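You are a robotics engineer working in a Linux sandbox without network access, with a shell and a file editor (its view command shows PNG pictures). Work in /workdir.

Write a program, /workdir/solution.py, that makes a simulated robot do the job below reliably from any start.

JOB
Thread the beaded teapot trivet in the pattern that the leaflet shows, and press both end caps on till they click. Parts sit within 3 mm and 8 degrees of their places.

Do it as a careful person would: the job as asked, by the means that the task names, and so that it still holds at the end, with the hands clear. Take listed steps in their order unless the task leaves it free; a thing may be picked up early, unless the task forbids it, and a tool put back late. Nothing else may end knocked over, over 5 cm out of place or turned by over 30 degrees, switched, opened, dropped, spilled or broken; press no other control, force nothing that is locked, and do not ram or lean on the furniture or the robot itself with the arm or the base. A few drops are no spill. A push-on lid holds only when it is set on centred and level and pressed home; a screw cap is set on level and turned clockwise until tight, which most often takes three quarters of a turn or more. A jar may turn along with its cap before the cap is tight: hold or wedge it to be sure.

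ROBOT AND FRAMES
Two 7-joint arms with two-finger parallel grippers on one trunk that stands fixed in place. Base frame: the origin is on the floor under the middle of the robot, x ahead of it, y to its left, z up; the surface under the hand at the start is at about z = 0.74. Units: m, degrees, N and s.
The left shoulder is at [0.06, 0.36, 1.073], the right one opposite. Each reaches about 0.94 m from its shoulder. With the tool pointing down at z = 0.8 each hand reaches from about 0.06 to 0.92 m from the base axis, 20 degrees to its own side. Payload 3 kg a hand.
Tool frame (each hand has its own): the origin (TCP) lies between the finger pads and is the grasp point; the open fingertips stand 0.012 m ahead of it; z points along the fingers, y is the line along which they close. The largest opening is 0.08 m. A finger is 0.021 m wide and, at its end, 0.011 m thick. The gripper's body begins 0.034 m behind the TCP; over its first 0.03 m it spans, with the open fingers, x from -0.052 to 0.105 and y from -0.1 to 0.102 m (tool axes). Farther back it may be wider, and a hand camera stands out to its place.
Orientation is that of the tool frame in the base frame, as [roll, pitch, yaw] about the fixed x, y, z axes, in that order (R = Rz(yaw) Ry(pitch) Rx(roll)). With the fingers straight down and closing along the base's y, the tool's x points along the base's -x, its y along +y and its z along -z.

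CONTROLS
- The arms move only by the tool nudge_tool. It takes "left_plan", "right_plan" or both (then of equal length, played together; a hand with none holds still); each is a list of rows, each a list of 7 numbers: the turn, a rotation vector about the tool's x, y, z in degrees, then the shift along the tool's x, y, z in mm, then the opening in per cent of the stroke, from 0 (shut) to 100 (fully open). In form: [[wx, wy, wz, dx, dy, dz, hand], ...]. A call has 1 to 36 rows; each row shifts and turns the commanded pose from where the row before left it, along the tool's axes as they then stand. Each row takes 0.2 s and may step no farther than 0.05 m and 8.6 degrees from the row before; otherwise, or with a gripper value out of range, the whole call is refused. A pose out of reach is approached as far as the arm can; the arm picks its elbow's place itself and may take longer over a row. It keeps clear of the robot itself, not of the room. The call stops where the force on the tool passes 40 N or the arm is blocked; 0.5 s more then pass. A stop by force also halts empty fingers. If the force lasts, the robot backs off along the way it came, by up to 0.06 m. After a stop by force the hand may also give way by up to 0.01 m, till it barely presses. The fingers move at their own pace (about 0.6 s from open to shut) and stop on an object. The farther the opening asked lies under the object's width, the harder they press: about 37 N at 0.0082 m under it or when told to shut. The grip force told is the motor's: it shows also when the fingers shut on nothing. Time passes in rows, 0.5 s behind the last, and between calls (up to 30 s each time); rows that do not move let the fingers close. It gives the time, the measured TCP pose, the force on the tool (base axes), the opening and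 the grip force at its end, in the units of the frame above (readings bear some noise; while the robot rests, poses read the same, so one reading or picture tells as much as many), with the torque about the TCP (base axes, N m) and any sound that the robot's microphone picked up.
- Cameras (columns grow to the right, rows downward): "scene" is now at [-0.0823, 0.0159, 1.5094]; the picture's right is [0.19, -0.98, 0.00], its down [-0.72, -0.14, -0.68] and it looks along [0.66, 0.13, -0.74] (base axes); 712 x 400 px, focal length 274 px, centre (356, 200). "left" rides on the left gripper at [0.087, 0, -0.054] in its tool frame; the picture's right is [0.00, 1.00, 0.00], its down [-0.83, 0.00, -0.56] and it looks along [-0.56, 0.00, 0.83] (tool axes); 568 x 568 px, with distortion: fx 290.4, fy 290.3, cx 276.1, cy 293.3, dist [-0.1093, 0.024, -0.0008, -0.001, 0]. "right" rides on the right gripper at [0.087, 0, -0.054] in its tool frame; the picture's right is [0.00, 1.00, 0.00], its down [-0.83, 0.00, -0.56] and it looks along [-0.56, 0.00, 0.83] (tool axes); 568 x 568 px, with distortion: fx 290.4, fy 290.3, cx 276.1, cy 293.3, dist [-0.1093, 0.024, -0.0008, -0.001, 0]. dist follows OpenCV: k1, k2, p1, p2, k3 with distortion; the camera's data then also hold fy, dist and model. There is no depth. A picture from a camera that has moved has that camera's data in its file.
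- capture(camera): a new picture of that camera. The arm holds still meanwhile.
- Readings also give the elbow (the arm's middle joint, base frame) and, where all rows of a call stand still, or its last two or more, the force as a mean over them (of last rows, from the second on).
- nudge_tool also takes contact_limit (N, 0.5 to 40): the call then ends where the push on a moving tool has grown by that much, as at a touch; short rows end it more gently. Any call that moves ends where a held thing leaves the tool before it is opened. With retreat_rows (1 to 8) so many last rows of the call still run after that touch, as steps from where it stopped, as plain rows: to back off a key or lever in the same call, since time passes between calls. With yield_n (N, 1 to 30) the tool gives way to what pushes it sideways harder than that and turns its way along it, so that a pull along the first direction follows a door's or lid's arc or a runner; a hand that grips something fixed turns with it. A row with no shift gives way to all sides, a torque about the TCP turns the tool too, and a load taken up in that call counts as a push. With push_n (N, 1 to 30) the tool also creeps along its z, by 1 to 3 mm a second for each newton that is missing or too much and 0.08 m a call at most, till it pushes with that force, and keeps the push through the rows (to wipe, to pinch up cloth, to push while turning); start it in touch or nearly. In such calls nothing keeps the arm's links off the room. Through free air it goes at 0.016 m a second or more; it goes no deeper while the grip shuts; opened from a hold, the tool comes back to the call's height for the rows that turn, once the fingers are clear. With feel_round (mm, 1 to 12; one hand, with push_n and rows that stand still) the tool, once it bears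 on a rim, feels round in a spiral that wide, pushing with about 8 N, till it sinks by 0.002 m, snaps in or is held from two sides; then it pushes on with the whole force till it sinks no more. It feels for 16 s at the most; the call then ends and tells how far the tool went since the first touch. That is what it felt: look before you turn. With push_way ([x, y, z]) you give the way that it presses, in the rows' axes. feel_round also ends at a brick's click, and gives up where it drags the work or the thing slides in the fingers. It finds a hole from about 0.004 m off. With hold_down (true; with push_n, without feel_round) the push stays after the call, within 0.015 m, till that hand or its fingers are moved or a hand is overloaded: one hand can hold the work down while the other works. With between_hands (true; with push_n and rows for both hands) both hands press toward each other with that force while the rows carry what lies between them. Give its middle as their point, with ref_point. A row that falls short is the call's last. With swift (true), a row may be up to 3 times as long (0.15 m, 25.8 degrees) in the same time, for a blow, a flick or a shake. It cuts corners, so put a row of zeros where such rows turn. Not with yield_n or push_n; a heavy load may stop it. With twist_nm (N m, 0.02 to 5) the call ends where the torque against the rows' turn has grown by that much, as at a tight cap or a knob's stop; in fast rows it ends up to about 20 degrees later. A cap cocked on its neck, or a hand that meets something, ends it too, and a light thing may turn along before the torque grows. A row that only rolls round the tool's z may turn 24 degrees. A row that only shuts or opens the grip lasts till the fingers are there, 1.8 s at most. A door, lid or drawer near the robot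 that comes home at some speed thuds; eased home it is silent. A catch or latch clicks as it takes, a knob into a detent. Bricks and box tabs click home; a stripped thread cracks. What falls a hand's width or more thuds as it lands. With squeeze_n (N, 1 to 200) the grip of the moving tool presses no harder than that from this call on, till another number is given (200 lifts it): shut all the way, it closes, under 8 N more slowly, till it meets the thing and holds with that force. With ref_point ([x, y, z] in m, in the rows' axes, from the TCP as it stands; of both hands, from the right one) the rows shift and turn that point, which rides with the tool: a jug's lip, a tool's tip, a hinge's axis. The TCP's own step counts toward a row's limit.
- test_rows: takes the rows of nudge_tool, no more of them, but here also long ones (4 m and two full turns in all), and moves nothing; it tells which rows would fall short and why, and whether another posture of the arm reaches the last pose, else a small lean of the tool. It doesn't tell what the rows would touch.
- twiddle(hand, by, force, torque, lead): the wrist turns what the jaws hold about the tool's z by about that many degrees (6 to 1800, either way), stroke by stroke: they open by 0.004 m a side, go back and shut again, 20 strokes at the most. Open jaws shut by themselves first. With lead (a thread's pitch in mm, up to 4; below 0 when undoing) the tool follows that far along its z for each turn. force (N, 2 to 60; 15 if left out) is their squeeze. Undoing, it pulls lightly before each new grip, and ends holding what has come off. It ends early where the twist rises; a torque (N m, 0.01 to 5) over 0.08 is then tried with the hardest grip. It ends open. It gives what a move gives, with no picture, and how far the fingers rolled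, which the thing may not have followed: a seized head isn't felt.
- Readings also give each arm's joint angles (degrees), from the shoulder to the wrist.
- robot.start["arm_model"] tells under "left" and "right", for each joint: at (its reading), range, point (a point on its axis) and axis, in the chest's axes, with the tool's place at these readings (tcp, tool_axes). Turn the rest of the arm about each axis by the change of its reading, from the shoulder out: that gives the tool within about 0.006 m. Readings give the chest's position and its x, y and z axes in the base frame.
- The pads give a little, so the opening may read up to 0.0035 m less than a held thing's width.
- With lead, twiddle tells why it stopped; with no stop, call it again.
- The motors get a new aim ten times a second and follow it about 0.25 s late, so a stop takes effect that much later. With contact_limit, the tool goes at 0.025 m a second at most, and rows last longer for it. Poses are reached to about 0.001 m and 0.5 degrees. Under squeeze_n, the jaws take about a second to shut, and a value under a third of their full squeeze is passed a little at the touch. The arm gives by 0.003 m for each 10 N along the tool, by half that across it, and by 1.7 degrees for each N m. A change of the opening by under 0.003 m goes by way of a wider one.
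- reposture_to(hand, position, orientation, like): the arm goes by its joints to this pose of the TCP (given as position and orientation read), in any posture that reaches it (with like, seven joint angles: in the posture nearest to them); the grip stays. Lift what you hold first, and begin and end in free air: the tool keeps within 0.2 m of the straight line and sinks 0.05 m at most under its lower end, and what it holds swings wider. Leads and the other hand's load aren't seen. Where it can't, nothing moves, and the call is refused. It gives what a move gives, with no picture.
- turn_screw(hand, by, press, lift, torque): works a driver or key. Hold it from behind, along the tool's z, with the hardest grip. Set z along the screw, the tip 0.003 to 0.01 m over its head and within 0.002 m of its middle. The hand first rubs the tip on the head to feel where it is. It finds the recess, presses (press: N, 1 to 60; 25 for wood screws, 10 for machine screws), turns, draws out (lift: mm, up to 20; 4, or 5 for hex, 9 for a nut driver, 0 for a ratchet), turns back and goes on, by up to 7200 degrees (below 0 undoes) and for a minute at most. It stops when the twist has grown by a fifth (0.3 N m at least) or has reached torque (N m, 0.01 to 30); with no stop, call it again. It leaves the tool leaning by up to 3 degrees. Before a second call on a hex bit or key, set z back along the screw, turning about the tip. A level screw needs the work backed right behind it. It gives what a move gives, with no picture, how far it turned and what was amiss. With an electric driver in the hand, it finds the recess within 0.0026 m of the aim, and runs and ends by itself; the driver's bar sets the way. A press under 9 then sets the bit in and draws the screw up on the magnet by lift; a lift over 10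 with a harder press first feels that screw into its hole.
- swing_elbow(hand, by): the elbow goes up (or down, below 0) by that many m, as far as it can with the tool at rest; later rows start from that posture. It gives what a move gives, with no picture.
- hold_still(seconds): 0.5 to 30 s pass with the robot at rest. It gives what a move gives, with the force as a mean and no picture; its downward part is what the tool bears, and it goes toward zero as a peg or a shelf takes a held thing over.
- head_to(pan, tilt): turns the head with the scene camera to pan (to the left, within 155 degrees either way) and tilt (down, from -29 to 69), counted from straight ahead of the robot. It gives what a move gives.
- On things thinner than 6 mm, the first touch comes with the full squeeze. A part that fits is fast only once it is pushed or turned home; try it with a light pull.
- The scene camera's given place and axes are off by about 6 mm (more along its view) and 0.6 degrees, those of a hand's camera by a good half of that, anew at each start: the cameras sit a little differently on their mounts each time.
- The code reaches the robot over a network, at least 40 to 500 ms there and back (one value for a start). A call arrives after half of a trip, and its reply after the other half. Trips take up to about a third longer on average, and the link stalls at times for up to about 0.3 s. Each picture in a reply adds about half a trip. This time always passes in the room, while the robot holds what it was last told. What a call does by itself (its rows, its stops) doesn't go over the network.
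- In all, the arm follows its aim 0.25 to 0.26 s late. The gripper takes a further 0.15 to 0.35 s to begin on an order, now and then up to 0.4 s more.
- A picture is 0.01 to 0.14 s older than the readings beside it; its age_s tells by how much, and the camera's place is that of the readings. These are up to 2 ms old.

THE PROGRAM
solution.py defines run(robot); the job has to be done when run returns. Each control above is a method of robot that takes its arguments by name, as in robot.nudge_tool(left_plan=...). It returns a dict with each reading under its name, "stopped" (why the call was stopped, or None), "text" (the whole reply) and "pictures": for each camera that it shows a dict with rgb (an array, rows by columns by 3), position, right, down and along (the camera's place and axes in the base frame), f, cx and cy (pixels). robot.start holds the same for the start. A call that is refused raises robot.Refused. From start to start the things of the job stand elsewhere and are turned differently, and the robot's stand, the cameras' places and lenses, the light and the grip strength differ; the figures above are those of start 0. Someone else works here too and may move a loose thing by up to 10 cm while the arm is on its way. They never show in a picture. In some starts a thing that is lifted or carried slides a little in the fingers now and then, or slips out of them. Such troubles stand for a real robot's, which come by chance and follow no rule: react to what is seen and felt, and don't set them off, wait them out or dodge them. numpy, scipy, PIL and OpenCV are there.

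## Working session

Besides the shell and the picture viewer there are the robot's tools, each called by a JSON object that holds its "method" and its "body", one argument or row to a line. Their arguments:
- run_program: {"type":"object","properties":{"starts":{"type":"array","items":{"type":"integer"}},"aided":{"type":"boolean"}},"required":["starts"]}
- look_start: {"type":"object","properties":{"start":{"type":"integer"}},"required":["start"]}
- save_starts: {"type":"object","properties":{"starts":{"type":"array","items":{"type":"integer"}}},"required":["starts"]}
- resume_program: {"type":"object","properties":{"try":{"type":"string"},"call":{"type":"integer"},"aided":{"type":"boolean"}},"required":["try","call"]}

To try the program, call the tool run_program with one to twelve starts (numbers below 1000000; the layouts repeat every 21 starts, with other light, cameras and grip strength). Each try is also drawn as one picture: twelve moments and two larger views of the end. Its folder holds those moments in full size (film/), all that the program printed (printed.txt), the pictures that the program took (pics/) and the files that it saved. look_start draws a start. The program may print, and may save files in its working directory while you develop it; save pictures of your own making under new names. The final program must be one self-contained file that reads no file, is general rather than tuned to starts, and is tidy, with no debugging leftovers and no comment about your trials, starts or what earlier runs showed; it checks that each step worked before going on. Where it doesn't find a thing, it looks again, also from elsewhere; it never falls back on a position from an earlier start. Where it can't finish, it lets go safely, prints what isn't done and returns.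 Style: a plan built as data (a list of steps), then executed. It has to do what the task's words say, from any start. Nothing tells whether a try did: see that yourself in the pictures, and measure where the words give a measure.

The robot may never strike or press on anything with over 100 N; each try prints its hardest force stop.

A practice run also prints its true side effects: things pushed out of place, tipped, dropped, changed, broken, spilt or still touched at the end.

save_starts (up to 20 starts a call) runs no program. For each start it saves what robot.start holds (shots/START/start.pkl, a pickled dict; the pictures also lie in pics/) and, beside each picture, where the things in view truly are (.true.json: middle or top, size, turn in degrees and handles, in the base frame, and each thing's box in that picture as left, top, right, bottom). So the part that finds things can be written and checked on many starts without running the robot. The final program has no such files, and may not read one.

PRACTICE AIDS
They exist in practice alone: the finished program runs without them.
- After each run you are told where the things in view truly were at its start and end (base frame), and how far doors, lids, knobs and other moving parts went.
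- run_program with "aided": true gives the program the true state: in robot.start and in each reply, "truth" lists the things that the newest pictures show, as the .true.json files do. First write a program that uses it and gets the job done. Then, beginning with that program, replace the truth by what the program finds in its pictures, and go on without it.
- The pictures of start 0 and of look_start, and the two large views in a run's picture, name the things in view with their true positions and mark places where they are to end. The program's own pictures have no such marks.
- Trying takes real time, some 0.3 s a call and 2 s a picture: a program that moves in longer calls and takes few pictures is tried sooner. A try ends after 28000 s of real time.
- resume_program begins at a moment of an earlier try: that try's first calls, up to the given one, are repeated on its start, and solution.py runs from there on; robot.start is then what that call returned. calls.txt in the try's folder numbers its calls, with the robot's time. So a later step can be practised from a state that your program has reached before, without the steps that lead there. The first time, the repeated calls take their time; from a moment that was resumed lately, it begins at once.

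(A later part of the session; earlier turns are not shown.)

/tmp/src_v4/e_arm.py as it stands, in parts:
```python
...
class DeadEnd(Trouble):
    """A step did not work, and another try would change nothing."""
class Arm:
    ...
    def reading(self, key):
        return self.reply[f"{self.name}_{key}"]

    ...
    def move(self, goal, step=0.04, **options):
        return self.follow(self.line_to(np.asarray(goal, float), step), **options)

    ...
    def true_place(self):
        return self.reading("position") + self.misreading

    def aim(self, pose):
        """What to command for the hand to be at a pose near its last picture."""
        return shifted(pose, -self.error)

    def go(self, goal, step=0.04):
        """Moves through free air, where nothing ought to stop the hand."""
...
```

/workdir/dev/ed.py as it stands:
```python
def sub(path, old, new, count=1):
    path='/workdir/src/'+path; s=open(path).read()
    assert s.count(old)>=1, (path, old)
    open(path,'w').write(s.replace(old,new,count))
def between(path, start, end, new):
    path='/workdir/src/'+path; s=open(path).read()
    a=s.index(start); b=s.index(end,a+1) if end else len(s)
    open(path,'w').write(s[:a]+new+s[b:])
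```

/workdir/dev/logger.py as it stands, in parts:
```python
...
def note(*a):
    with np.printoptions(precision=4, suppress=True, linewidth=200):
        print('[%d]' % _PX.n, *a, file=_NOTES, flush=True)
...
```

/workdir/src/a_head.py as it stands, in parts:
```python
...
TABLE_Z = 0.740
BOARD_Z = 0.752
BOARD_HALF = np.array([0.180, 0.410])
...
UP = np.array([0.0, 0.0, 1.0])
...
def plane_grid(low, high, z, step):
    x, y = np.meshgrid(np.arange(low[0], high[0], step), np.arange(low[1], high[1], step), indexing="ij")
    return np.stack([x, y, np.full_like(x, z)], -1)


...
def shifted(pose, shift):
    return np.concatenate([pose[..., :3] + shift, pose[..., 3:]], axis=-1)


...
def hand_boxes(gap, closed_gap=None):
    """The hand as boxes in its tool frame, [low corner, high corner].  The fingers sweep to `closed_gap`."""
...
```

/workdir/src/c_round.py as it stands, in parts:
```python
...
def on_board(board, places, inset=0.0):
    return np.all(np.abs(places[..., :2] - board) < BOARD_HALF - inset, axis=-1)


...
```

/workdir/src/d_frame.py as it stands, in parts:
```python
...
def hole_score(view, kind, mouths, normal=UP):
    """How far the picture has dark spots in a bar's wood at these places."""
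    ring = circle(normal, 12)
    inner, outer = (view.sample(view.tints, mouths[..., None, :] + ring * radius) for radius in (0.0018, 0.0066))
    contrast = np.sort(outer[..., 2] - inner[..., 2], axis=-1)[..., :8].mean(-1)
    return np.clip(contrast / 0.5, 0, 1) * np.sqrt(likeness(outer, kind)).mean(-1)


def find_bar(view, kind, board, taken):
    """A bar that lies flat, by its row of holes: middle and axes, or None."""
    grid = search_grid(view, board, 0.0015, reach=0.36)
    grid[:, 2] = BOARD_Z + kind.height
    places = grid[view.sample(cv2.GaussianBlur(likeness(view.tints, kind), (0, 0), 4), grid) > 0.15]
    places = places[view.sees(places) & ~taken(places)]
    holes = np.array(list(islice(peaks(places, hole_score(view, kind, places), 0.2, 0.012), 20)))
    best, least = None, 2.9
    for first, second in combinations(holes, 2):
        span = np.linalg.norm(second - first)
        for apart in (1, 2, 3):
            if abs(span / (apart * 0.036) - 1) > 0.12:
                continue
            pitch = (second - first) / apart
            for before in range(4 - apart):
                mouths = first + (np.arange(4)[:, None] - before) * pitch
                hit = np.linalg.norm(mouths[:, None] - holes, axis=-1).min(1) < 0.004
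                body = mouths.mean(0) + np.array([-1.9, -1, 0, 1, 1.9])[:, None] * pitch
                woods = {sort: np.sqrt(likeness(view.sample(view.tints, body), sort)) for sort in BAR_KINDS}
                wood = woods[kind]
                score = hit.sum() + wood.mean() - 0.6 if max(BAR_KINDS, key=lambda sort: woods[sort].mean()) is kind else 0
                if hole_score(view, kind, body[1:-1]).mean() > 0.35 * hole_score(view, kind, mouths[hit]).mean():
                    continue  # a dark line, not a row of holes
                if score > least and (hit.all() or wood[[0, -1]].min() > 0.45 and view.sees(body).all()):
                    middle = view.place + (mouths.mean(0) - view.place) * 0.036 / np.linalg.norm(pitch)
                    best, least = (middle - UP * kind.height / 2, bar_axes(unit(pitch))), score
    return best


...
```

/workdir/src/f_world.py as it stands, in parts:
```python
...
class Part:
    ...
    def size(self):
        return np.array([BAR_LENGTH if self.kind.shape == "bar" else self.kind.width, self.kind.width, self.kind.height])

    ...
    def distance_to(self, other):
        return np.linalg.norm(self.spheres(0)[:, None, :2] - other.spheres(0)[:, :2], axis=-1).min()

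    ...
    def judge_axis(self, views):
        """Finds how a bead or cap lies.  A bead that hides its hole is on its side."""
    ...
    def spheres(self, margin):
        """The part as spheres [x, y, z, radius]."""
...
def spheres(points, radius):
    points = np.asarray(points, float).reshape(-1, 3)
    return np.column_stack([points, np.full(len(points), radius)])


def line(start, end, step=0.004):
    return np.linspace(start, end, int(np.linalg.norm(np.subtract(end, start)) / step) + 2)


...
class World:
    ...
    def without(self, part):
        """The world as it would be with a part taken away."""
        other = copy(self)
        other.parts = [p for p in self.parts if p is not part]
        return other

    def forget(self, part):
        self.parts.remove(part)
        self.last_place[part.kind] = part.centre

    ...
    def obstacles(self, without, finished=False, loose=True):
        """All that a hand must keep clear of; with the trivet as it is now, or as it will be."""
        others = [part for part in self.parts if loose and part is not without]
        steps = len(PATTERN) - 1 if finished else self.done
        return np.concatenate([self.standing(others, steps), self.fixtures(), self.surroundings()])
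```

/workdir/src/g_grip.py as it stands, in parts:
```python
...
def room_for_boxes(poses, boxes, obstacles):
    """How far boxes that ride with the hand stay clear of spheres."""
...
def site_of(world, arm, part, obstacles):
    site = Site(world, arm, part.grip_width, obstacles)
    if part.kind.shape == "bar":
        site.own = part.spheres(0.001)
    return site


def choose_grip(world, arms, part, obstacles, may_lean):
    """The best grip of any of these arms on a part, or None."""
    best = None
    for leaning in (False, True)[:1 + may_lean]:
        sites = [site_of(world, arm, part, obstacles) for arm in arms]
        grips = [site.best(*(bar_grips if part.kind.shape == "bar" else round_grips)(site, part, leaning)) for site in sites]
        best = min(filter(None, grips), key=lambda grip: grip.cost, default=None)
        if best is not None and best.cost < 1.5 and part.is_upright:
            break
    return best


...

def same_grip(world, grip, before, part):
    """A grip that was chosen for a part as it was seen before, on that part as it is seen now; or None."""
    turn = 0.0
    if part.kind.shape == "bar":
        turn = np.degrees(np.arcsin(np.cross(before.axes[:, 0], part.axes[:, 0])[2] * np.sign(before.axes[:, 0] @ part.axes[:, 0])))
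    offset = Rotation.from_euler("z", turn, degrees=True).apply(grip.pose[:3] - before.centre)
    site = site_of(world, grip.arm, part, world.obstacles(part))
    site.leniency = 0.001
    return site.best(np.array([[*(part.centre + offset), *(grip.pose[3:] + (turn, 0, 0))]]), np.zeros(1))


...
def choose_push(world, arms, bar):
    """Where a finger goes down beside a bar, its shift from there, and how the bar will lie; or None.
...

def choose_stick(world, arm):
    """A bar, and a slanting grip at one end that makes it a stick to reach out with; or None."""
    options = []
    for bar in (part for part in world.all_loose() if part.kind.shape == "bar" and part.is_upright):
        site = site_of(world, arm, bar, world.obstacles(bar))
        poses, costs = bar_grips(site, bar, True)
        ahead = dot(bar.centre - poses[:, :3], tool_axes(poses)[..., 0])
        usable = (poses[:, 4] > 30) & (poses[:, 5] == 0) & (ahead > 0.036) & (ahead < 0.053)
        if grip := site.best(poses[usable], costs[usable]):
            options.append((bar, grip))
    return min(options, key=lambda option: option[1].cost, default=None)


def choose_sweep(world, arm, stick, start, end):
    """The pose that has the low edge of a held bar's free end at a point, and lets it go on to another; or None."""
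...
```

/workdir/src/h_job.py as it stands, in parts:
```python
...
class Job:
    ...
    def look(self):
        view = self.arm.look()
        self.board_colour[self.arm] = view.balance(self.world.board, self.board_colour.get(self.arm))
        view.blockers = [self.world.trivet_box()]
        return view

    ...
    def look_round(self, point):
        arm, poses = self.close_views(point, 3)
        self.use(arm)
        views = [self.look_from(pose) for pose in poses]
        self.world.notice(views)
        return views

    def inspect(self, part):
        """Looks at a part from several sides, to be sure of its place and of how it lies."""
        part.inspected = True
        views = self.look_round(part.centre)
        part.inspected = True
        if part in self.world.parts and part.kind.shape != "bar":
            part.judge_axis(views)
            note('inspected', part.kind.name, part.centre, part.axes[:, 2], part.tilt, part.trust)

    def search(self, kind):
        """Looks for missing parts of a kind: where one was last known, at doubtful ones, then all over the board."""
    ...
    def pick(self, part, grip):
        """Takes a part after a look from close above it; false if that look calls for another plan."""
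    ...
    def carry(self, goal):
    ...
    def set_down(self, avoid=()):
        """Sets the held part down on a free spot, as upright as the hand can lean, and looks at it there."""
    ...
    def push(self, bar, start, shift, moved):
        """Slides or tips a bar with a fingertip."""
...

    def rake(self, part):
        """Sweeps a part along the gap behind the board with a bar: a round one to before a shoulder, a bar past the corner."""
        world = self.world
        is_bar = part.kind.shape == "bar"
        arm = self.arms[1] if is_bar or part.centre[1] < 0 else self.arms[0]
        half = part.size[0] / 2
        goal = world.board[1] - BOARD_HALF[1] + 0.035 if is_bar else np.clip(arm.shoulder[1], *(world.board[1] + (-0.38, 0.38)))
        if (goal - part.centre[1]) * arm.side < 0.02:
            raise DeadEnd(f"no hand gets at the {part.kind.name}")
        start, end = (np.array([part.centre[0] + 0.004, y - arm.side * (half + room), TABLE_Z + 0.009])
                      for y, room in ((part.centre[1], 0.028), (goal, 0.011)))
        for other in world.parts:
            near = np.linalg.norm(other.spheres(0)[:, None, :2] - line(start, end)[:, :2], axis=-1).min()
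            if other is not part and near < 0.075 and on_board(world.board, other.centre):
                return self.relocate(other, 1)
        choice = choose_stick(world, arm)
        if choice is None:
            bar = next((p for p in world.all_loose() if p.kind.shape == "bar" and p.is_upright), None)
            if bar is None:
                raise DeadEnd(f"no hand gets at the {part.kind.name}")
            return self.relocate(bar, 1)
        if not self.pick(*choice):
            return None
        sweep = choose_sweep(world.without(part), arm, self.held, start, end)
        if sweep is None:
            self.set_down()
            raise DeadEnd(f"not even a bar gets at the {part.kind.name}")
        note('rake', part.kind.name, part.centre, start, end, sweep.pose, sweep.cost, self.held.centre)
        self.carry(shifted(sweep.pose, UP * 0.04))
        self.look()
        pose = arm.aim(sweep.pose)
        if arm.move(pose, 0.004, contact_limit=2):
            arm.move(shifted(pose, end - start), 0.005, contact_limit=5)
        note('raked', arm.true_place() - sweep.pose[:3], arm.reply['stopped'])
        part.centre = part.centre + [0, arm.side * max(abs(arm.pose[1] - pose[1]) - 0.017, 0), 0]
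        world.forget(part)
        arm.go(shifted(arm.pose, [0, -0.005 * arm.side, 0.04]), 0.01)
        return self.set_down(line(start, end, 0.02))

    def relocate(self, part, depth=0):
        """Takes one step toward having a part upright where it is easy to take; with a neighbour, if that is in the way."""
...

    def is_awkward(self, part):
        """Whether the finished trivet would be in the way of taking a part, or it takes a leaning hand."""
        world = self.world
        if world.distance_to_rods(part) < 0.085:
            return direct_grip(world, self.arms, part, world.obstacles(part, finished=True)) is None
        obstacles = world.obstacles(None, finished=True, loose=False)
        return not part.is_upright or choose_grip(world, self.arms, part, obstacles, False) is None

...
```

```bash
cd /workdir && python3 - <<'EOF'
exec(open('dev/ed.py').read())
sub('d_frame.py','''hole_score(view, kind, body[1:-1]).mean() > 0.35 * hole_score(view, kind, mouths[hit]).mean():''','''hole_score(view, kind, body[1:-1]).mean() > 0.12:''')
between('h_job.py','    def rake(self, part):','    def is_awkward(self, part):','''    def rake(self, part):
        """Takes one step toward sweeping a part along the gap behind the board, with a bar for a stick."""
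        world = self.world
        arm, start, end = choose_lane(world, self.arms, part)
        lane = line(start, end, 0.02)
        others = [other for other in world.without(part).parts if on_board(world.board, other.centre)]
        near = [other for other in others if np.linalg.norm(other.spheres(0)[:, None, :2] - lane[:, :2], axis=-1).min() < 0.075]
        bars = [other for other in others if other.kind.shape == "bar" and other.is_upright]
        if (end - start)[1] * arm.side < 0.04 or not bars:
            raise DeadEnd(f"no hand gets at the {part.kind.name}")
        if near or not (stick := choose_stick(world, arm, bars)):
            self.relocate((near or bars)[0], np.vstack([lane, lane - (0.045, 0, 0)]), 1)
        elif self.pick(*stick):
            try:
                self.sweep_along(part, start, end)
            finally:
                self.set_down(lane)

    def sweep_along(self, part, start, end):
        """Moves the free end of the held bar from one point to another, and with it a part."""
        world, arm = self.world, self.arm
        sweep = choose_sweep(world.without(part), arm, self.held, start, end)
        if sweep is None:
            raise DeadEnd(f"not even a bar gets at the {part.kind.name}")
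        note('rake', part.kind.name, part.centre, start, end, sweep.pose, sweep.cost, self.held.centre)
        self.carry(shifted(sweep.pose, UP * 0.04))
        self.look()
        pose = arm.aim(sweep.pose)
        if arm.move(pose, 0.004, contact_limit=2):
            arm.move(shifted(pose, end - start), 0.005, contact_limit=5)
        note('raked', arm.true_place() - sweep.pose[:3], arm.reply['stopped'], arm.reading('contact_force'))
        part.centre = part.centre + [0, arm.side * max(abs(arm.pose[1] - pose[1]) - 0.017, 0), 0]
        world.forget(part)
        arm.go(shifted(arm.pose, [0, -0.005 * arm.side, 0.04]), 0.01)

    def relocate(self, part, avoid=(), depth=0):
        """Takes one step toward having a part upright where it is easy to take; with a neighbour, if that is in the way."""
        world = self.world
        is_bar, behind = part.kind.shape == "bar", part.centre[0] > world.board[0] + BOARD_HALF[0]
        grippable = not is_bar or part.tilt < 60
        surroundings = plane_grid(part.centre - 0.12, part.centre + 0.121, BOARD_Z, 0.04).reshape(-1, 3)
        nearest = min(world.without(part).parts, key=part.distance_to, default=None)
        if not (is_bar or part.inspected or on_board(world.board, part.centre) and part.is_upright):
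            self.inspect(part)
        elif grippable and (grip := choose_grip(world, self.arms, part, world.obstacles(part), True)):
            if self.pick(part, grip):
                self.set_down(avoid)
        elif grippable and depth < 2 and (other := in_the_way(world, self.arms, part)):
            self.relocate(other, surroundings, depth + 1)
        elif behind and depth == 0:
            self.rake(part)
        elif is_bar and (way := choose_push(world, self.arms, part)):
            self.push(part, *way)
        elif depth < 2 and nearest and nearest.distance_to(part) < 0.06:
            self.relocate(nearest, surroundings, depth + 1)
        else:
            raise DeadEnd(f"no hand gets at the {part.kind.name}")

''')
sub('g_grip.py','''def same_grip(''','''def in_the_way(world, arms, part):
    """The loose part that most hinders the best grip on a part; None if no grip is to be had anyway."""
    grip = choose_grip(world, arms, part, world.obstacles(None, loose=False), True)
    if grip is None:
        return None
    boxes = hand_boxes(grip.opening, part.grip_width)
    return min(world.without(part).parts, key=lambda other: room_for_boxes(grip.pose[None], boxes, other.spheres(0))[0], default=None)


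def same_grip(''')
between('g_grip.py','def choose_stick(','        site = site_of(world, arm, bar, world.obstacles(bar))','''def choose_lane(world, arms, part):
    """The arm that sweeps a part along the gap behind the board, and from where to where.

    A round part goes to the place before a shoulder; a bar, till its end is past the board's right corner.
    """
    is_bar = part.kind.shape == "bar"
    arm = arms[1] if is_bar or part.centre[1] < 0 else arms[0]
    goal = world.board[1] - BOARD_HALF[1] + 0.035 if is_bar else np.clip(arm.shoulder[1], *(world.board[1] + (-0.38, 0.38)))
    start, end = (np.array([part.centre[0] + 0.004, y - arm.side * (part.size[0] / 2 + room), TABLE_Z + 0.009])
                  for y, room in ((part.centre[1], 0.028), (goal, 0.011)))
    return arm, start, end


def choose_stick(world, arm, bars):
    """One of these bars, and a slanting grip at its end that makes it a stick to reach out with; or None."""
    options = []
    for bar in bars:
''')
EOF
sed -n '/^def choose_stick/,/^def choose_sweep/p' src/g_grip.py; dev/build.sh dev/x/only_room.py
```

```text
def choose_stick(world, arm, bars):
    """One of these bars, and a slanting grip at its end that makes it a stick to reach out with; or None."""
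    options = []
    for bar in bars:
        site = site_of(world, arm, bar, world.obstacles(bar))
        poses, costs = bar_grips(site, bar, True)
        ahead = dot(bar.centre - poses[:, :3], tool_axes(poses)[..., 0])
        usable = (poses[:, 4] > 30) & (poses[:, 5] == 0) & (ahead > 0.036) & (ahead < 0.053)
        if grip := site.best(poses[usable], costs[usable]):
            options.append((bar, grip))
    return min(options, key=lambda option: option[1].cost, default=None)


def choose_sweep(world, arm, stick, start, end):
2236 solution.py
```

{"method": "run_program", "body": {
  "starts": [3,6]
}}

```text
start 3: the program ran to its end; ended at 341 s after 126 calls; force stops 0; side effects: none; picture: runs/028_start3/film.png
truly, at the start (base frame, m): large red bead middle [0.656, -0.187, 0.763], turned 65.0 degrees; large cream bead middle [0.679, -0.323, 0.763], turned 42.0 degrees; large cream bead middle [0.749, -0.234, 0.763], turned 28.0 degrees; large red bead middle [0.787, 0.206, 0.763], turned -103.0 degrees; large black bead middle [0.839, -0.214, 0.763], turned 75.0 degrees; large green bead middle [0.665, 0.329, 0.763], turned 107.0 degrees; large green bead middle [0.65, -0.27, 0.763], turned 21.0 degrees; large black bead middle [0.531, -0.27, 0.763], turned -180.0 degrees; large black bead middle [0.562, 0.315, 0.763], turned -16.0 degrees; large green bead middle [0.715, 0.301, 0.763], turned -52.0 degrees; large green bead middle [0.659, 0.38, 0.763], turned -89.0 degrees; large black bead middle [0.786, 0.11, 0.763], turned 12.0 degrees; large red bead middle [0.764, -0.28, 0.763], turned -106.0 degrees; large cream bead middle [0.512, 0.278, 0.763], turned -116.0 degrees; large cream bead middle [0.697, 0.094,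 0.763], turned -30.0 degrees; large red bead middle [0.536, -0.196, 0.763], turned 150.0 degrees
truly, at the end (base frame, m): large red bead middle [0.656, -0.187, 0.763], turned 65.0 degrees; large cream bead middle [0.679, -0.323, 0.763], turned 42.0 degrees; large cream bead middle [0.749, -0.234, 0.763], turned 28.0 degrees; large red bead middle [0.787, 0.206, 0.763], turned -103.0 degrees; large black bead middle [0.714, -0.268, 0.763], turned 86.0 degrees; large green bead middle [0.665, 0.329, 0.763], turned 107.0 degrees; large green bead middle [0.65, -0.27, 0.763], turned 21.0 degrees; large black bead middle [0.531, -0.27, 0.763], turned -180.0 degrees; large black bead middle [0.562, 0.315, 0.763], turned -16.0 degrees; large green bead middle [0.715, 0.301, 0.763], turned -52.0 degrees; large green bead middle [0.659, 0.38, 0.763], turned -89.0 degrees; large black bead middle [0.786, 0.11, 0.763], turned 12.0 degrees; large red bead middle [0.764, -0.28, 0.763], turned -106.0 degrees; large cream bead middle [0.512, 0.278, 0.763], turned -116.0 degrees; large cream bead middle [0.73, 0.09, 0.763], turned -23.0 degrees; large red bead middle [0.536, -0.196, 0.763], turned 150.0 degrees
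The trivet is threaded and both end caps are on.
calls 126 pics 29 real s 324 cpu 64

start 6: the program ran to its end; ended at 574 s after 195 calls; force stops 0; side effects: none; picture: runs/028_start6/film.png
truly, at the start (base frame, m): large red bead middle [0.909, 0.18, 0.752], turned 41.0 degrees; large cream bead middle [0.588, -0.219, 0.763], turned 115.0 degrees; large cream bead middle [0.742, -0.13, 0.763], turned -2.0 degrees; large red bead middle [0.612, 0.443, 0.763], turned 20.0 degrees; large black bead middle [0.731, 0.179, 0.763], turned -7.0 degrees; large green bead middle [0.669, 0.482, 0.763], turned -38.0 degrees; large green bead middle [0.827, 0.004, 0.763], turned 160.0 degrees; large black bead middle [0.514, 0.1, 0.763], turned -52.0 degrees; large black bead middle [0.726, 0.432, 0.763], turned -3.0 degrees; large green bead middle [0.519, 0.324, 0.763], turned 86.0 degrees; large green bead middle [0.748, 0.283, 0.763], turned -39.0 degrees; large black bead middle [0.574, 0.347, 0.763], turned 47.0 degrees; large red bead middle [0.521, -0.024, 0.763], turned -27.0 degrees; large cream bead middle [0.523, 0.396, 0.763], turned -27.0 degrees; large cream bead middle [0.747, 0.353, 0.763], turned -52.0 degrees; large red bead middle [0.747, 0.029, 0.763], turned -91.0 degrees
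truly, at the end (base frame, m): large cream bead middle [0.588, -0.219, 0.763], turned 115.0 degrees; large cream bead middle [0.742, -0.13, 0.763], turned -2.0 degrees; large red bead middle [0.612, 0.443, 0.763], turned 20.0 degrees; large green bead middle [0.669, 0.482, 0.763], turned -38.0 degrees; large green bead middle [0.73, -0.015, 0.763], turned -160.0 degrees; large black bead middle [0.514, 0.1, 0.763], turned -51.0 degrees; large green bead middle [0.519, 0.324, 0.763], turned 86.0 degrees; large black bead middle [0.574, 0.347, 0.763], turned 47.0 degrees; large red bead middle [0.521, -0.024, 0.763], turned -27.0 degrees; large cream bead middle [0.523, 0.396, 0.763], turned -27.0 degrees; large red bead middle [0.747, 0.029, 0.763], turned -91.0 degrees; thin pale bar middle [0.597, -0.001, 0.757], turned -90.0 degrees; thick dark bar middle [0.822, 0.251, 0.76], turned 102.0 degrees; wooden end cap middle [0.884, 0.085, 0.75], turned -117.0 degrees; blue napkin middle [0.632, -0.467, 0.754]
T 0 the red bead slipped out
The trivet is threaded and both end caps are on.
calls 195 pics 46 real s 478 cpu 94
```

```bash
cd /workdir && for r in 028_start3 028_start6; do echo == $r; grep -E "^\S+ (pick|spot|TROUBLE|search|rake|raked|push|pushed|inspected|WORLD|tipped) |bar \[" runs/$r/notes.txt | cut -c1-200 | sed 's/stopped in row \([0-9]*\).*got/stop\1/' | tail -28; done
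```

```text
== 028_start3
[32] tipped thick dark bar 0.6164347 [ 0.871 -0.027  0.762] [-0.1247 -0.9922  0.    ]
[32] WORLD [0.685 0.005] [ 0.6558  0.0052 -0.0276]
[32]     thin pale bar [ 0.7813 -0.0902  0.7565] 3.0 [-0.5263 -0.8503  0.0009]
[32]     thick dark bar [ 0.876 -0.027  0.752] 3.0 [0. 1. 0.]
[37] pick cream bead [0.6982 0.0941 0.7631] left [   0.698     0.0943    0.768  -157.9434   -8.5021    2.7919] 0.038400000000000004 0.04 0.09 err [ 0.4417 -0.6678 -0.7281]
[40] spot [   0.73      0.09      0.7705 -150.       -8.        0.    ] 0.08
[51] pick thin pale bar [ 0.7812 -0.0901  0.7569] right [ 0.7812 -0.0901  0.7659 58.2332  0.      0.    ] 0.03400000612603598 0.0 0.06 err [-0.4385  0.5694  0.2301]
[54] spot [ 0.76   -0.1195  0.7693 90.      0.      0.    ] 0.27
[64] pick black bead [ 0.8391 -0.2142  0.7635] right [ 0.8391 -0.2142  0.7665 20.      0.      0.    ] 0.038400000000000004 0.58 0.06 err [ 0.6769 -0.5835 -0.3334]
[67] spot [ 0.7151 -0.2699  0.7698 30.      0.      0.    ] 0.47
[77] pick thin pale bar [ 0.76   -0.1184  0.7575] right [  0.7598  -0.1787   0.7697 -90.1355  36.       0.    ] 0.03400000059894776 0.09 0.06 err [ 0.3315 -0.9546  0.5101]
[80] rake thick dark bar [ 0.876 -0.027  0.752] [0.88  0.076 0.749] [ 0.88  -0.284  0.749] [  0.7604   0.076    0.8155 180.      14.       0.    ] 0.8500000000000001 [0.0422 0.     0.0454]
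[87] raked [-0.0005 -0.3563  0.0011] None [0.3, -0.2, -0.3]
[88] spot [  0.76    -0.1658   0.7719 -90.      36.       0.    ] 0.76
[95] search thick dark bar
[110] tipped thick dark bar 0.5547539 [ 0.881 -0.407  0.762] [-0.0203 -0.9998  0.    ]
[115] pick thick dark bar [ 0.876 -0.407  0.752] right [ 0.8758 -0.427   0.7582 90.      0.     -9.    ] 0.03927200097240366 0.5 0.06 err [ 0.4291 -0.521   0.8505]
[118] spot [ 0.82   -0.3048  0.7695 90.      0.      0.    ] 0.94
[124] WORLD [0.685 0.005] [ 0.6558  0.0052 -0.0276]
[124]     thin pale bar [ 0.7602 -0.1014  0.7572] 3.0 [-0.0017 -1.      0.004 ]
[124]     thick dark bar [ 0.8205 -0.2445  0.7602] 3.0 [ 0.0005  1.     -0.0016]
== 028_start6
[32] WORLD [0.685 0.155] [0.6543 0.1552 0.1743]
[32]     thin pale bar [0.5726 0.2223 0.7571] 3.0 [ 0.6644  0.7474 -0.0007]
[32]     thick dark bar [0.8216 0.2514 0.7596] 3.0 [ 0.2154 -0.9765  0.0013]
[32] search end cap
[59] inspected end cap [0.8818 0.0862 0.7499] [ 0.9208 -0.2979 -0.2517] 104.57615887208073 1.4326311049430664
[76] inspected red bead [0.9089 0.1802 0.7527] [-0.458   0.4669  0.7565] 40.84699568402232 4.290181376732618
[81] pick red bead [0.9089 0.1803 0.7527] left [  0.9015   0.1831   0.7631 -20.3495 -24.564   -0.374 ] 0.038400000000000004 2.28 0.06 err [ 1.2083  0.9241 -0.2609]
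[84] spot [  0.7746   0.2062   0.7802 -30.      15.      14.    ] 0.28
[85] TROUBLE the red bead slipped out [  0.9015   0.183    0.7855 -20.5    -24.9     -0.2   ]
[86] search red bead
[119] inspected red bead [0.9083 0.177  0.753 ] [-0.438   0.4787  0.761 ] 40.45078616374603 4.300815590019669
[126] pick red bead [0.9083 0.177  0.753 ] left [   0.9012    0.18      0.7636 -198.2566   28.1707    2.7774] 0.038400000000000004 1.98 0.06 err [ 0.2737  0.0542 -0.0576]
[129] spot [   0.7744    0.2068    0.7791 -180.       -8.      -14.    ] 0.3
[135] search thick dark bar
[153] pick green bead [0.8267 0.0045 0.7631] right [  0.8244   0.0037   0.7683  20.3983 -22.2685  -0.0929] 0.038400000000000004 0.01 0.06 err [-0.3892  0.1092  1.0979]
[156] spot [  0.7289  -0.0169   0.7712  60.     -22.       0.    ] 0.32
[178] inspected end cap [0.8771 0.0633 0.7509] [0. 0. 1.] 0.0 0.12964367432862312
[183] pick thin pale bar [0.5726 0.2223 0.7568] left [   0.546     0.1924    0.7657 -131.6779    0.        0.    ] 0.034000009274609284 0.0 0.06 err [ 1.0193 -0.5817  0.7597]
[186] spot [  0.595   -0.0396   0.7687 -90.       0.       0.    ] 0.99
[192] WORLD [0.685 0.155] [0.6543 0.1552 0.1743]
[192]     thick dark bar [0.8212 0.2514 0.7599] 3.0 [-0.2148  0.9767 -0.0013]
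[192]     thin pale bar [ 0.5966 -0.0009  0.7571] 3.0 [0.0031 1.     0.0036]
```

```bash
cd /workdir && awk -F'[][]' '$2>=129 && $2<=192' runs/028_start6/notes.txt | grep -v -E "^\S+ (path|elbow|centred|mount) |^ |bead \[.*\] [0-9.]+ $" | cut -c1-200 | sed 's/stopped in row \([0-9]*\).*got/stop\1/'; cat src/c_round.py
```

```text
[129] gap 0.0235
[129] spot [   0.7744    0.2068    0.7791 -180.       -8.      -14.    ] 0.3
[132] down [-0.6758  0.4883 -3.161 ] stop10 [
[135] search thick dark bar
[153] axis green bead [-0.0622 -0.0087  0.998 ] 0.77 1
[153] pick green bead [0.8267 0.0045 0.7631] right [  0.8244   0.0037   0.7683  20.3983 -22.2685  -0.0929] 0.038400000000000004 0.01 0.06 err [-0.3892  0.1092  1.0979]
[156] gap 0.0244
[156] spot [  0.7289  -0.0169   0.7712  60.     -22.       0.    ] 0.32
[159] down [ 0.3385  0.6457 -3.7815] stop12 
[178] axis end cap [-0.5575  0.8299  0.0217] 4.51 3
[178] inspected end cap [0.8771 0.0633 0.7509] [0. 0. 1.] 0.0 0.12964367432862312
[183] pick thin pale bar [0.5726 0.2223 0.7568] left [   0.546     0.1924    0.7657 -131.6779    0.        0.    ] 0.034000009274609284 0.0 0.06 err [ 1.0193 -0.5817  0.7597]
[186] gap 0.019
[186] spot [  0.595   -0.0396   0.7687 -90.       0.       0.    ] 0.99
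[189] down [ 1.0666 -1.0617 -3.7979] None [-1.5, -0.5, 3.4]
[192] WORLD [0.685 0.155] [0.6543 0.1552 0.1743]
[192]     end cap [0.8371 0.3984 0.7602] 5.96 
[192]     end cap [0.8819 0.0859 0.7502] 2.58 
[192]     end cap [0.8771 0.0633 0.7509] 0.13 
[192]     thick dark bar [0.8212 0.2514 0.7599] 3.0 [-0.2148  0.9767 -0.0013]
[192]     thin pale bar [ 0.5966 -0.0009  0.7571] 3.0 [0.0031 1.     0.0036]
# ---------------------------------------------------------------- seeing beads and caps


def edge_strength(colours, per_pixel):
    """Contrast per pixel along the last but one axis, with a change of hue counted double."""
    slope = np.gradient(colours, axis=-2) * per_pixel
    grey = slope.mean(-1, keepdims=True)
    return np.sqrt(grey[..., 0] ** 2 + 4 * np.sum((slope - grey) ** 2, axis=-1))


def fit_circle(view, centre, normal, radius, slack, roughness):
    """Fits a circle in a plane to the picture's edges: its middle, its radius, and the share of it that shows."""
    spokes = 60
    pixel = np.linalg.norm(centre - view.place) / view.focal[0]
    angle = np.arange(spokes) * 2 * np.pi / spokes
    design = np.column_stack([np.cos(angle), np.sin(angle), np.ones(spokes)])
    index = np.arange(spokes)
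    tolerance = max(0.4 * pixel, roughness)
    for band in (max(slack, 3 * pixel), max(0.1 * radius, 2.5 * pixel)):
        radii = radius + np.arange(-band, band + pixel / 8, pixel / 4)
        colours = view.sample(view.rgb, centre + circle(normal, spokes)[:, None] * np.maximum(radii, 0)[:, None])
        colours = cv2.GaussianBlur(colours, (0, 0), sigmaX=2.0, sigmaY=0.6, borderType=cv2.BORDER_REPLICATE)
        edge = edge_strength(colours, 4)
        steps = np.linspace(-band, band, 21)
        trials = np.array(list(product(steps, steps, radius + steps[6:15])))
        trials = trials[np.hypot(trials[:, 0], trials[:, 1]) + np.abs(trials[:, 2] - radius) <= band]
        columns = np.round((trials @ design.T - radii[0]) / (pixel / 4)).astype(int).clip(0, len(radii) - 1)
        fit = trials[np.sqrt(edge)[index, columns].mean(1).argmax()]
        peak = (edge * np.exp(-((radii - (design @ fit)[:, None]) / (2 * pixel)) ** 2)).argmax(1)
        for _ in range(4):
            peak = peak.clip(1, len(radii) - 2)
            peak += np.argmax([edge[index, peak + k] for k in (-1, 0, 1)], axis=0) - 1
        peak = peak.clip(1, len(radii) - 2)
        before, top, after = (edge[index, peak + k] for k in (-1, 0, 1))
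        found = radii[peak] + np.clip(0.5 * (after - before) / (2 * top - before - after + 1e-6), -1, 1) * pixel / 4
        for _ in range(6):
            weight = np.minimum(top / 4, 1) / (1 + ((found - design @ fit) / tolerance) ** 2)
            fit = np.linalg.lstsq(design * weight[:, None], found * weight, rcond=None)[0]
        first, second = across(normal)
        centre, radius = centre + fit[0] * first + fit[1] * second, max(fit[2], pixel)
    return centre, radius, np.mean((np.abs(found - design @ fit) < 2 * tolerance) & (top > 1.5))


@dataclass
class Evidence:
    """What is kept of a sighting."""
    place: np.ndarray
    ray: np.ndarray
    distance: float
    worth: float


@dataclass
class Sighting:
    """A round part's outline in one picture: the way to its middle, and how far its size says it is."""
    kind: Kind
    view: View
    local_ray: np.ndarray
    distance: float
    support: float

    @property
    def ray(self):
        return self.view.axes @ self.local_ray

    @property
    def point(self):
        return self.view.place + self.ray * self.distance

    def miss(self, point):
        return np.linalg.norm(np.cross(point - self.view.place, self.ray))

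    def evidence(self):
        worth = 4 * (self.support - 0.7) * min(2 * blob_score(self.view, self.kind, self.point), 1)
        return Evidence(self.view.place, self.ray, self.distance, worth)

    def is_clear(self):
        rim = self.point + circle(self.ray, 12) * self.kind.width / 2
        return (self.support > 0.74 and self.view.sees(rim).mean() > 0.8
                and blob_score(self.view, self.kind, self.point) > 0.3)


def fit_outline(view, kind, centre, slack=0.0037):
    """Fits the outline of a bead or cap near where it is thought to be."""
    roughness = 0.0003 if kind is CAP else 0.00025
    centre, radius, support = fit_circle(view, centre, unit(centre - view.place), kind.width / 2, slack, roughness)
    distance = kind.width / 2 / np.sin(np.arctan(radius / np.linalg.norm(centre - view.place)))
    return Sighting(kind, view, unit(centre - view.place) @ view.axes, distance, support)


def blob_score(view, kind, centres):
    """How far parts at these places would have their colour just inside their outline and another outside."""
    outward = circle(unit(centres - view.place), 16) * kind.width / 2
    core, inner, outer = (view.sample(view.tints, centres[..., None, :] + outward * k) for k in (0.4, 0.78, 1.22))
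    change = 1 - np.exp(-0.5 * np.sum(((inner - outer) / (0.14, 0.12, 0.28)) ** 2, axis=-1))
    rim = np.sqrt(likeness(inner, kind)) * change
    return rim.mean(-1) * np.sqrt(np.sqrt(likeness(core, kind)).mean(-1))


def on_board(board, places, inset=0.0):
    return np.all(np.abs(places[..., :2] - board) < BOARD_HALF - inset, axis=-1)


def resting_height(kind, board, places):
    """The height of the middle of a round part that lies at these places."""
    return np.where(on_board(board, places, -0.003), BOARD_Z + kind.height / 2, TABLE_Z + kind.width / 2)


def peaks(places, score, least, apart):
    """The best places in turn, each well apart from the better ones."""
    while len(places) and score.max() > least:
        place = places[score.argmax()]
        yield place
        keep = np.linalg.norm(places - place, axis=1) > apart
        places, score = places[keep], score[keep]


def search_grid(view, board, step, reach=0.40):
    """Places on the board and on the table round it that a picture shows from near enough."""
    grid = plane_grid(board - BOARD_HALF - (0.01, 0.14), board + BOARD_HALF + (0.12, 0.12), BOARD_Z, step)
    return grid[(np.linalg.norm(grid - view.place, axis=-1) < reach) & view.pixels(grid)[1]]


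def find_round_parts(view, board, taken, kinds=ROUND_KINDS):
    """All beads and caps that one picture shows.  `taken` tells of places where none can lie."""
    grid = search_grid(view, board, 0.0025)
    grid[:, 2] = resting_height(RED, board, grid)
    found = []
    for kind in kinds:
        places = grid[view.sample(cv2.GaussianBlur(likeness(view.tints, kind), (0, 0), 4), grid) > 0.2]
        places = places[view.sees(places) & ~taken(places)]
        for place in peaks(places, blob_score(view, kind, places), 0.3, 0.016):
            sighting = fit_outline(view, kind, place)
            if abs(sighting.distance / np.linalg.norm(place - view.place) - 1) < 0.12 and sighting.is_clear():
                found.append(sighting)
    return found


def locate(kind, evidence, board):
    """Where the lines of sight meet, drawn toward the height at which the part would rest."""
    guess = on_plane(evidence[-1].place, evidence[-1].ray, BOARD_Z + 0.006)
    rows, values = [UP / 0.0015], [resting_height(kind, board, guess) / 0.0015]
    for seen in evidence:
        for side in across(seen.ray):
            rows.append(side / (0.002 * seen.distance))
            values.append(rows[-1] @ seen.place)
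        rows.append(seen.ray / (0.04 * seen.distance))
        values.append(rows[-1] @ (seen.place + seen.ray * seen.distance))
    return np.linalg.lstsq(np.array(rows), np.array(values), rcond=None)[0]


def hole_showing(kind, centre, view, ways):
    """For a hole that opens in each of these ways: how well the camera would see it, and how dark it is there."""
    depth, radius = (0.0078, 0.003) if kind is CAP else (0.0106, HOLE_RADIUS)
    mouths = centre + depth * ways
    inner, outer = (view.sample(view.tints[..., 2], mouths[:, None] + circle(ways, 12) * radius * k) for k in (0.6, 1.55))
    facing = np.clip(dot(ways, unit(view.place - mouths)) - 0.2, 0, 0.5)
    return facing * view.sees(mouths) * 0.2 / np.linalg.norm(centre - view.place), np.sort(outer - inner, axis=1)[:, :8].mean(1)


def bead_axis(kind, centre, views):
    """A bead's axis, and how well its hole shows."""
    weights, contrasts = np.swapaxes([hole_showing(kind, centre, view, sign * WAYS) for view in views for sign in (-1, 1)], 0, 1)
    score = np.sum(weights * contrasts, axis=0) / (weights.sum(0) + 0.2)
    weight = np.maximum(score - 0.8 * score.max(), 0) * (WAYS @ WAYS[score.argmax()] > 0.95)
    axis = unit(weight @ WAYS + 1e-9 * WAYS[score.argmax()])
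    return axis * np.sign(axis[2]), score.max()


def outline_misfit(view, centre, axes):
    """How badly a cap's outline against the board fits each of these axes."""
    count = 40
    angle = np.arange(count) * 2 * np.pi / count
    ring, radii = circle(unit(centre - view.place), count), np.arange(0.005, 0.0145, 0.0001)
    points = centre + ring[:, None] * radii[:, None]
    red = view.sample(view.tints[..., 0], points)
    inner, outer = np.median(red[:, :20]), red[:, -12:].mean(1, keepdims=True)
    share = np.maximum.accumulate(((red - outer) / np.maximum(inner - outer, 0.05))[:, ::-1], axis=1)
    seen = radii[0] + np.clip(3 * share - 1, 0, 1).sum(1) * 0.0001
    clear = (inner - outer[:, 0] > 0.4) & (np.abs(outer[:, 0]) < 0.2) & view.sees(points[:, -1])
    cosines = (axes @ ring.T)[..., None]
    extent = (cosines * CAP_PROFILE[:, 1] + np.sqrt(np.maximum(1 - cosines ** 2, 0)) * CAP_PROFILE[:, 0]).max(-1)
    expected = (extent[:, None] / np.maximum(np.cos(angle[:, None] - angle), 0.01)).min(-1)
    design = np.column_stack([np.ones(count), np.cos(angle), np.sin(angle)]) * clear[:, None]
    misses = (seen - expected) * clear
    return np.log1p(((misses - misses @ design @ np.linalg.pinv(design)) / 0.0002) ** 2).sum(1)


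def cap_axis(centre, views):
    """A cap's axis from its hole to its dome, and how much better that fits the pictures than upright does."""
    axes = np.vstack([UP, WAYS[WAYS[:, 2] < 0.75][::2]])
    misfit = np.zeros(len(axes))
    for view in views:
        middle = view.place + (ray := fit_outline(view, CAP, centre).ray) * (ray @ (centre - view.place))
        weight, contrast = hole_showing(CAP, middle, view, -axes)
        misfit += outline_misfit(view, middle, axes) + 40 * weight * (0.25 - np.clip(contrast, 0, 0.8))
    return axes[misfit.argmin()], misfit[0] - misfit.min()


def calibrate(sightings, board):
    """How a hand's camera sits on its mount, from beads on the board seen from several sides."""
    places, pairs = [], []
    for sighting in sightings:
        place = on_plane(sighting.view.place, sighting.ray, BOARD_Z + sighting.kind.height / 2)
        if sighting.kind is CAP or not on_board(board, place, 0.01):
            continue
        same = [i for i, (kind, p) in enumerate(places) if kind is sighting.kind and np.linalg.norm(p - place) < 0.022]
        if not same:
            places.append((sighting.kind, place))
        pairs.append((same[0] if same else len(places) - 1, sighting))
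    if len(pairs) - len(places) < 8:
        return None
    index = np.array([i for i, _ in pairs])
    axes = np.array([s.view.given_axes for _, s in pairs])
    origins = np.array([s.view.given_place for _, s in pairs])
    rays = np.array([s.local_ray for _, s in pairs])
    guess = np.array([place for _, place in places])

    def misses(values):
        mount, points = values[:6], guess + values[6:].reshape(-1, 3)
        local = np.einsum("nij,ni->nj", axes, points[index] - origins) - mount[3:]
        angles = np.cross(unit(local @ Rotation.from_rotvec(mount[:3]).as_matrix()), rays)
        return np.concatenate([angles.ravel() / 0.0008, values[8::3] / 0.0003, mount / 0.02])

    rough = least_squares(misses, np.zeros(6 + guess.size), loss="soft_l1", x_scale=1e-3).x
    return least_squares(misses, rough, loss="cauchy", x_scale=1e-3).x[:6]
```

```bash
cd /workdir && python3 - <<'EOF'
exec(open('dev/ed.py').read())
sub('h_job.py','''        part.inspected = True
        views = self.look_round(part.centre)
        part.inspected = True
        if part in self.world.parts and part.kind.shape != "bar":
            part.judge_axis(views)
''','''        part.inspected = True
        views = self.look_round(part.centre)
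        part.inspected = True
        if part in self.world.parts and part.trust < 0.5:
            self.world.parts.remove(part)
        elif part in self.world.parts:
            part.judge_axis(views)
''')
sub('h_job.py','''        """Looks at a part from several sides, to be sure of its place and of how it lies."""''','''        """Looks at a bead or cap from several sides, to be sure that it is one, of its place and of how it lies."""''')
between('h_job.py','    def relocate(self, part, avoid=(), depth=0):','    def is_awkward(self, part):','''    def relocate(self, part, avoid=(), depth=0):
        """Takes one step toward having a part upright where it is easy to take; with a neighbour, if that is in the way."""
        world = self.world
        is_bar = part.kind.shape == "bar"
        if not (is_bar or part.inspected or on_board(world.board, part.centre) and part.is_upright):
            self.inspect(part)
        elif grip := choose_grip(world, self.arms, part, world.obstacles(part), True):
            if self.pick(part, grip):
                self.set_down(avoid)
        else:
            for skill, *arguments in self.remedies(part, depth):
                with suppress(DeadEnd):
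                    skill(*arguments)
                    return
            raise DeadEnd(f"no hand gets at the {part.kind.name}")

    def remedies(self, part, depth):
        """What may help where no hand can take a part, the simplest first."""
        world = self.world
        round_it = plane_grid(part.centre - 0.12, part.centre + 0.121, BOARD_Z, 0.04).reshape(-1, 3)
        if depth < 2 and (other := in_the_way(world, self.arms, part)):
            yield self.relocate, other, round_it, depth + 1
        if depth == 0 and part.centre[0] > world.board[0] + BOARD_HALF[0]:
            yield self.rake, part
        if part.kind.shape == "bar" and (way := choose_push(world, self.arms, part)):
            yield self.push, part, *way
        for other in sorted(world.without(part).parts, key=part.distance_to):
            if depth < 2 and other.distance_to(part) < 0.06:
                yield self.relocate, other, round_it, depth + 1

''')
sub('g_grip.py','''    """The best grip of any of these arms on a part, or None."""
    best = None
''','''    """The best grip of any of these arms on a part, or None.  A bar on its side has to be tipped over first."""
    if part.kind.shape == "bar" and part.tilt > 60:
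        return None
    best = None
''')
EOF
dev/build.sh dev/x/only_room.py; sed -n '/def holds/,/for last in/p' src/h_job.py
```

```text
2247 solution.py
    def holds(self):
        return self.held is not None and self.arm.gap > 0.008 and "left the tool" not in str(self.arm.reply["stopped"])

    def set_down(self, avoid=()):
        """Sets the held part down on a free spot, as upright as the hand can lean, and looks at it there."""
        world, arm, held = self.world, self.arm, self.held
        taken = list(avoid)
        for last in (False, False, True):
```

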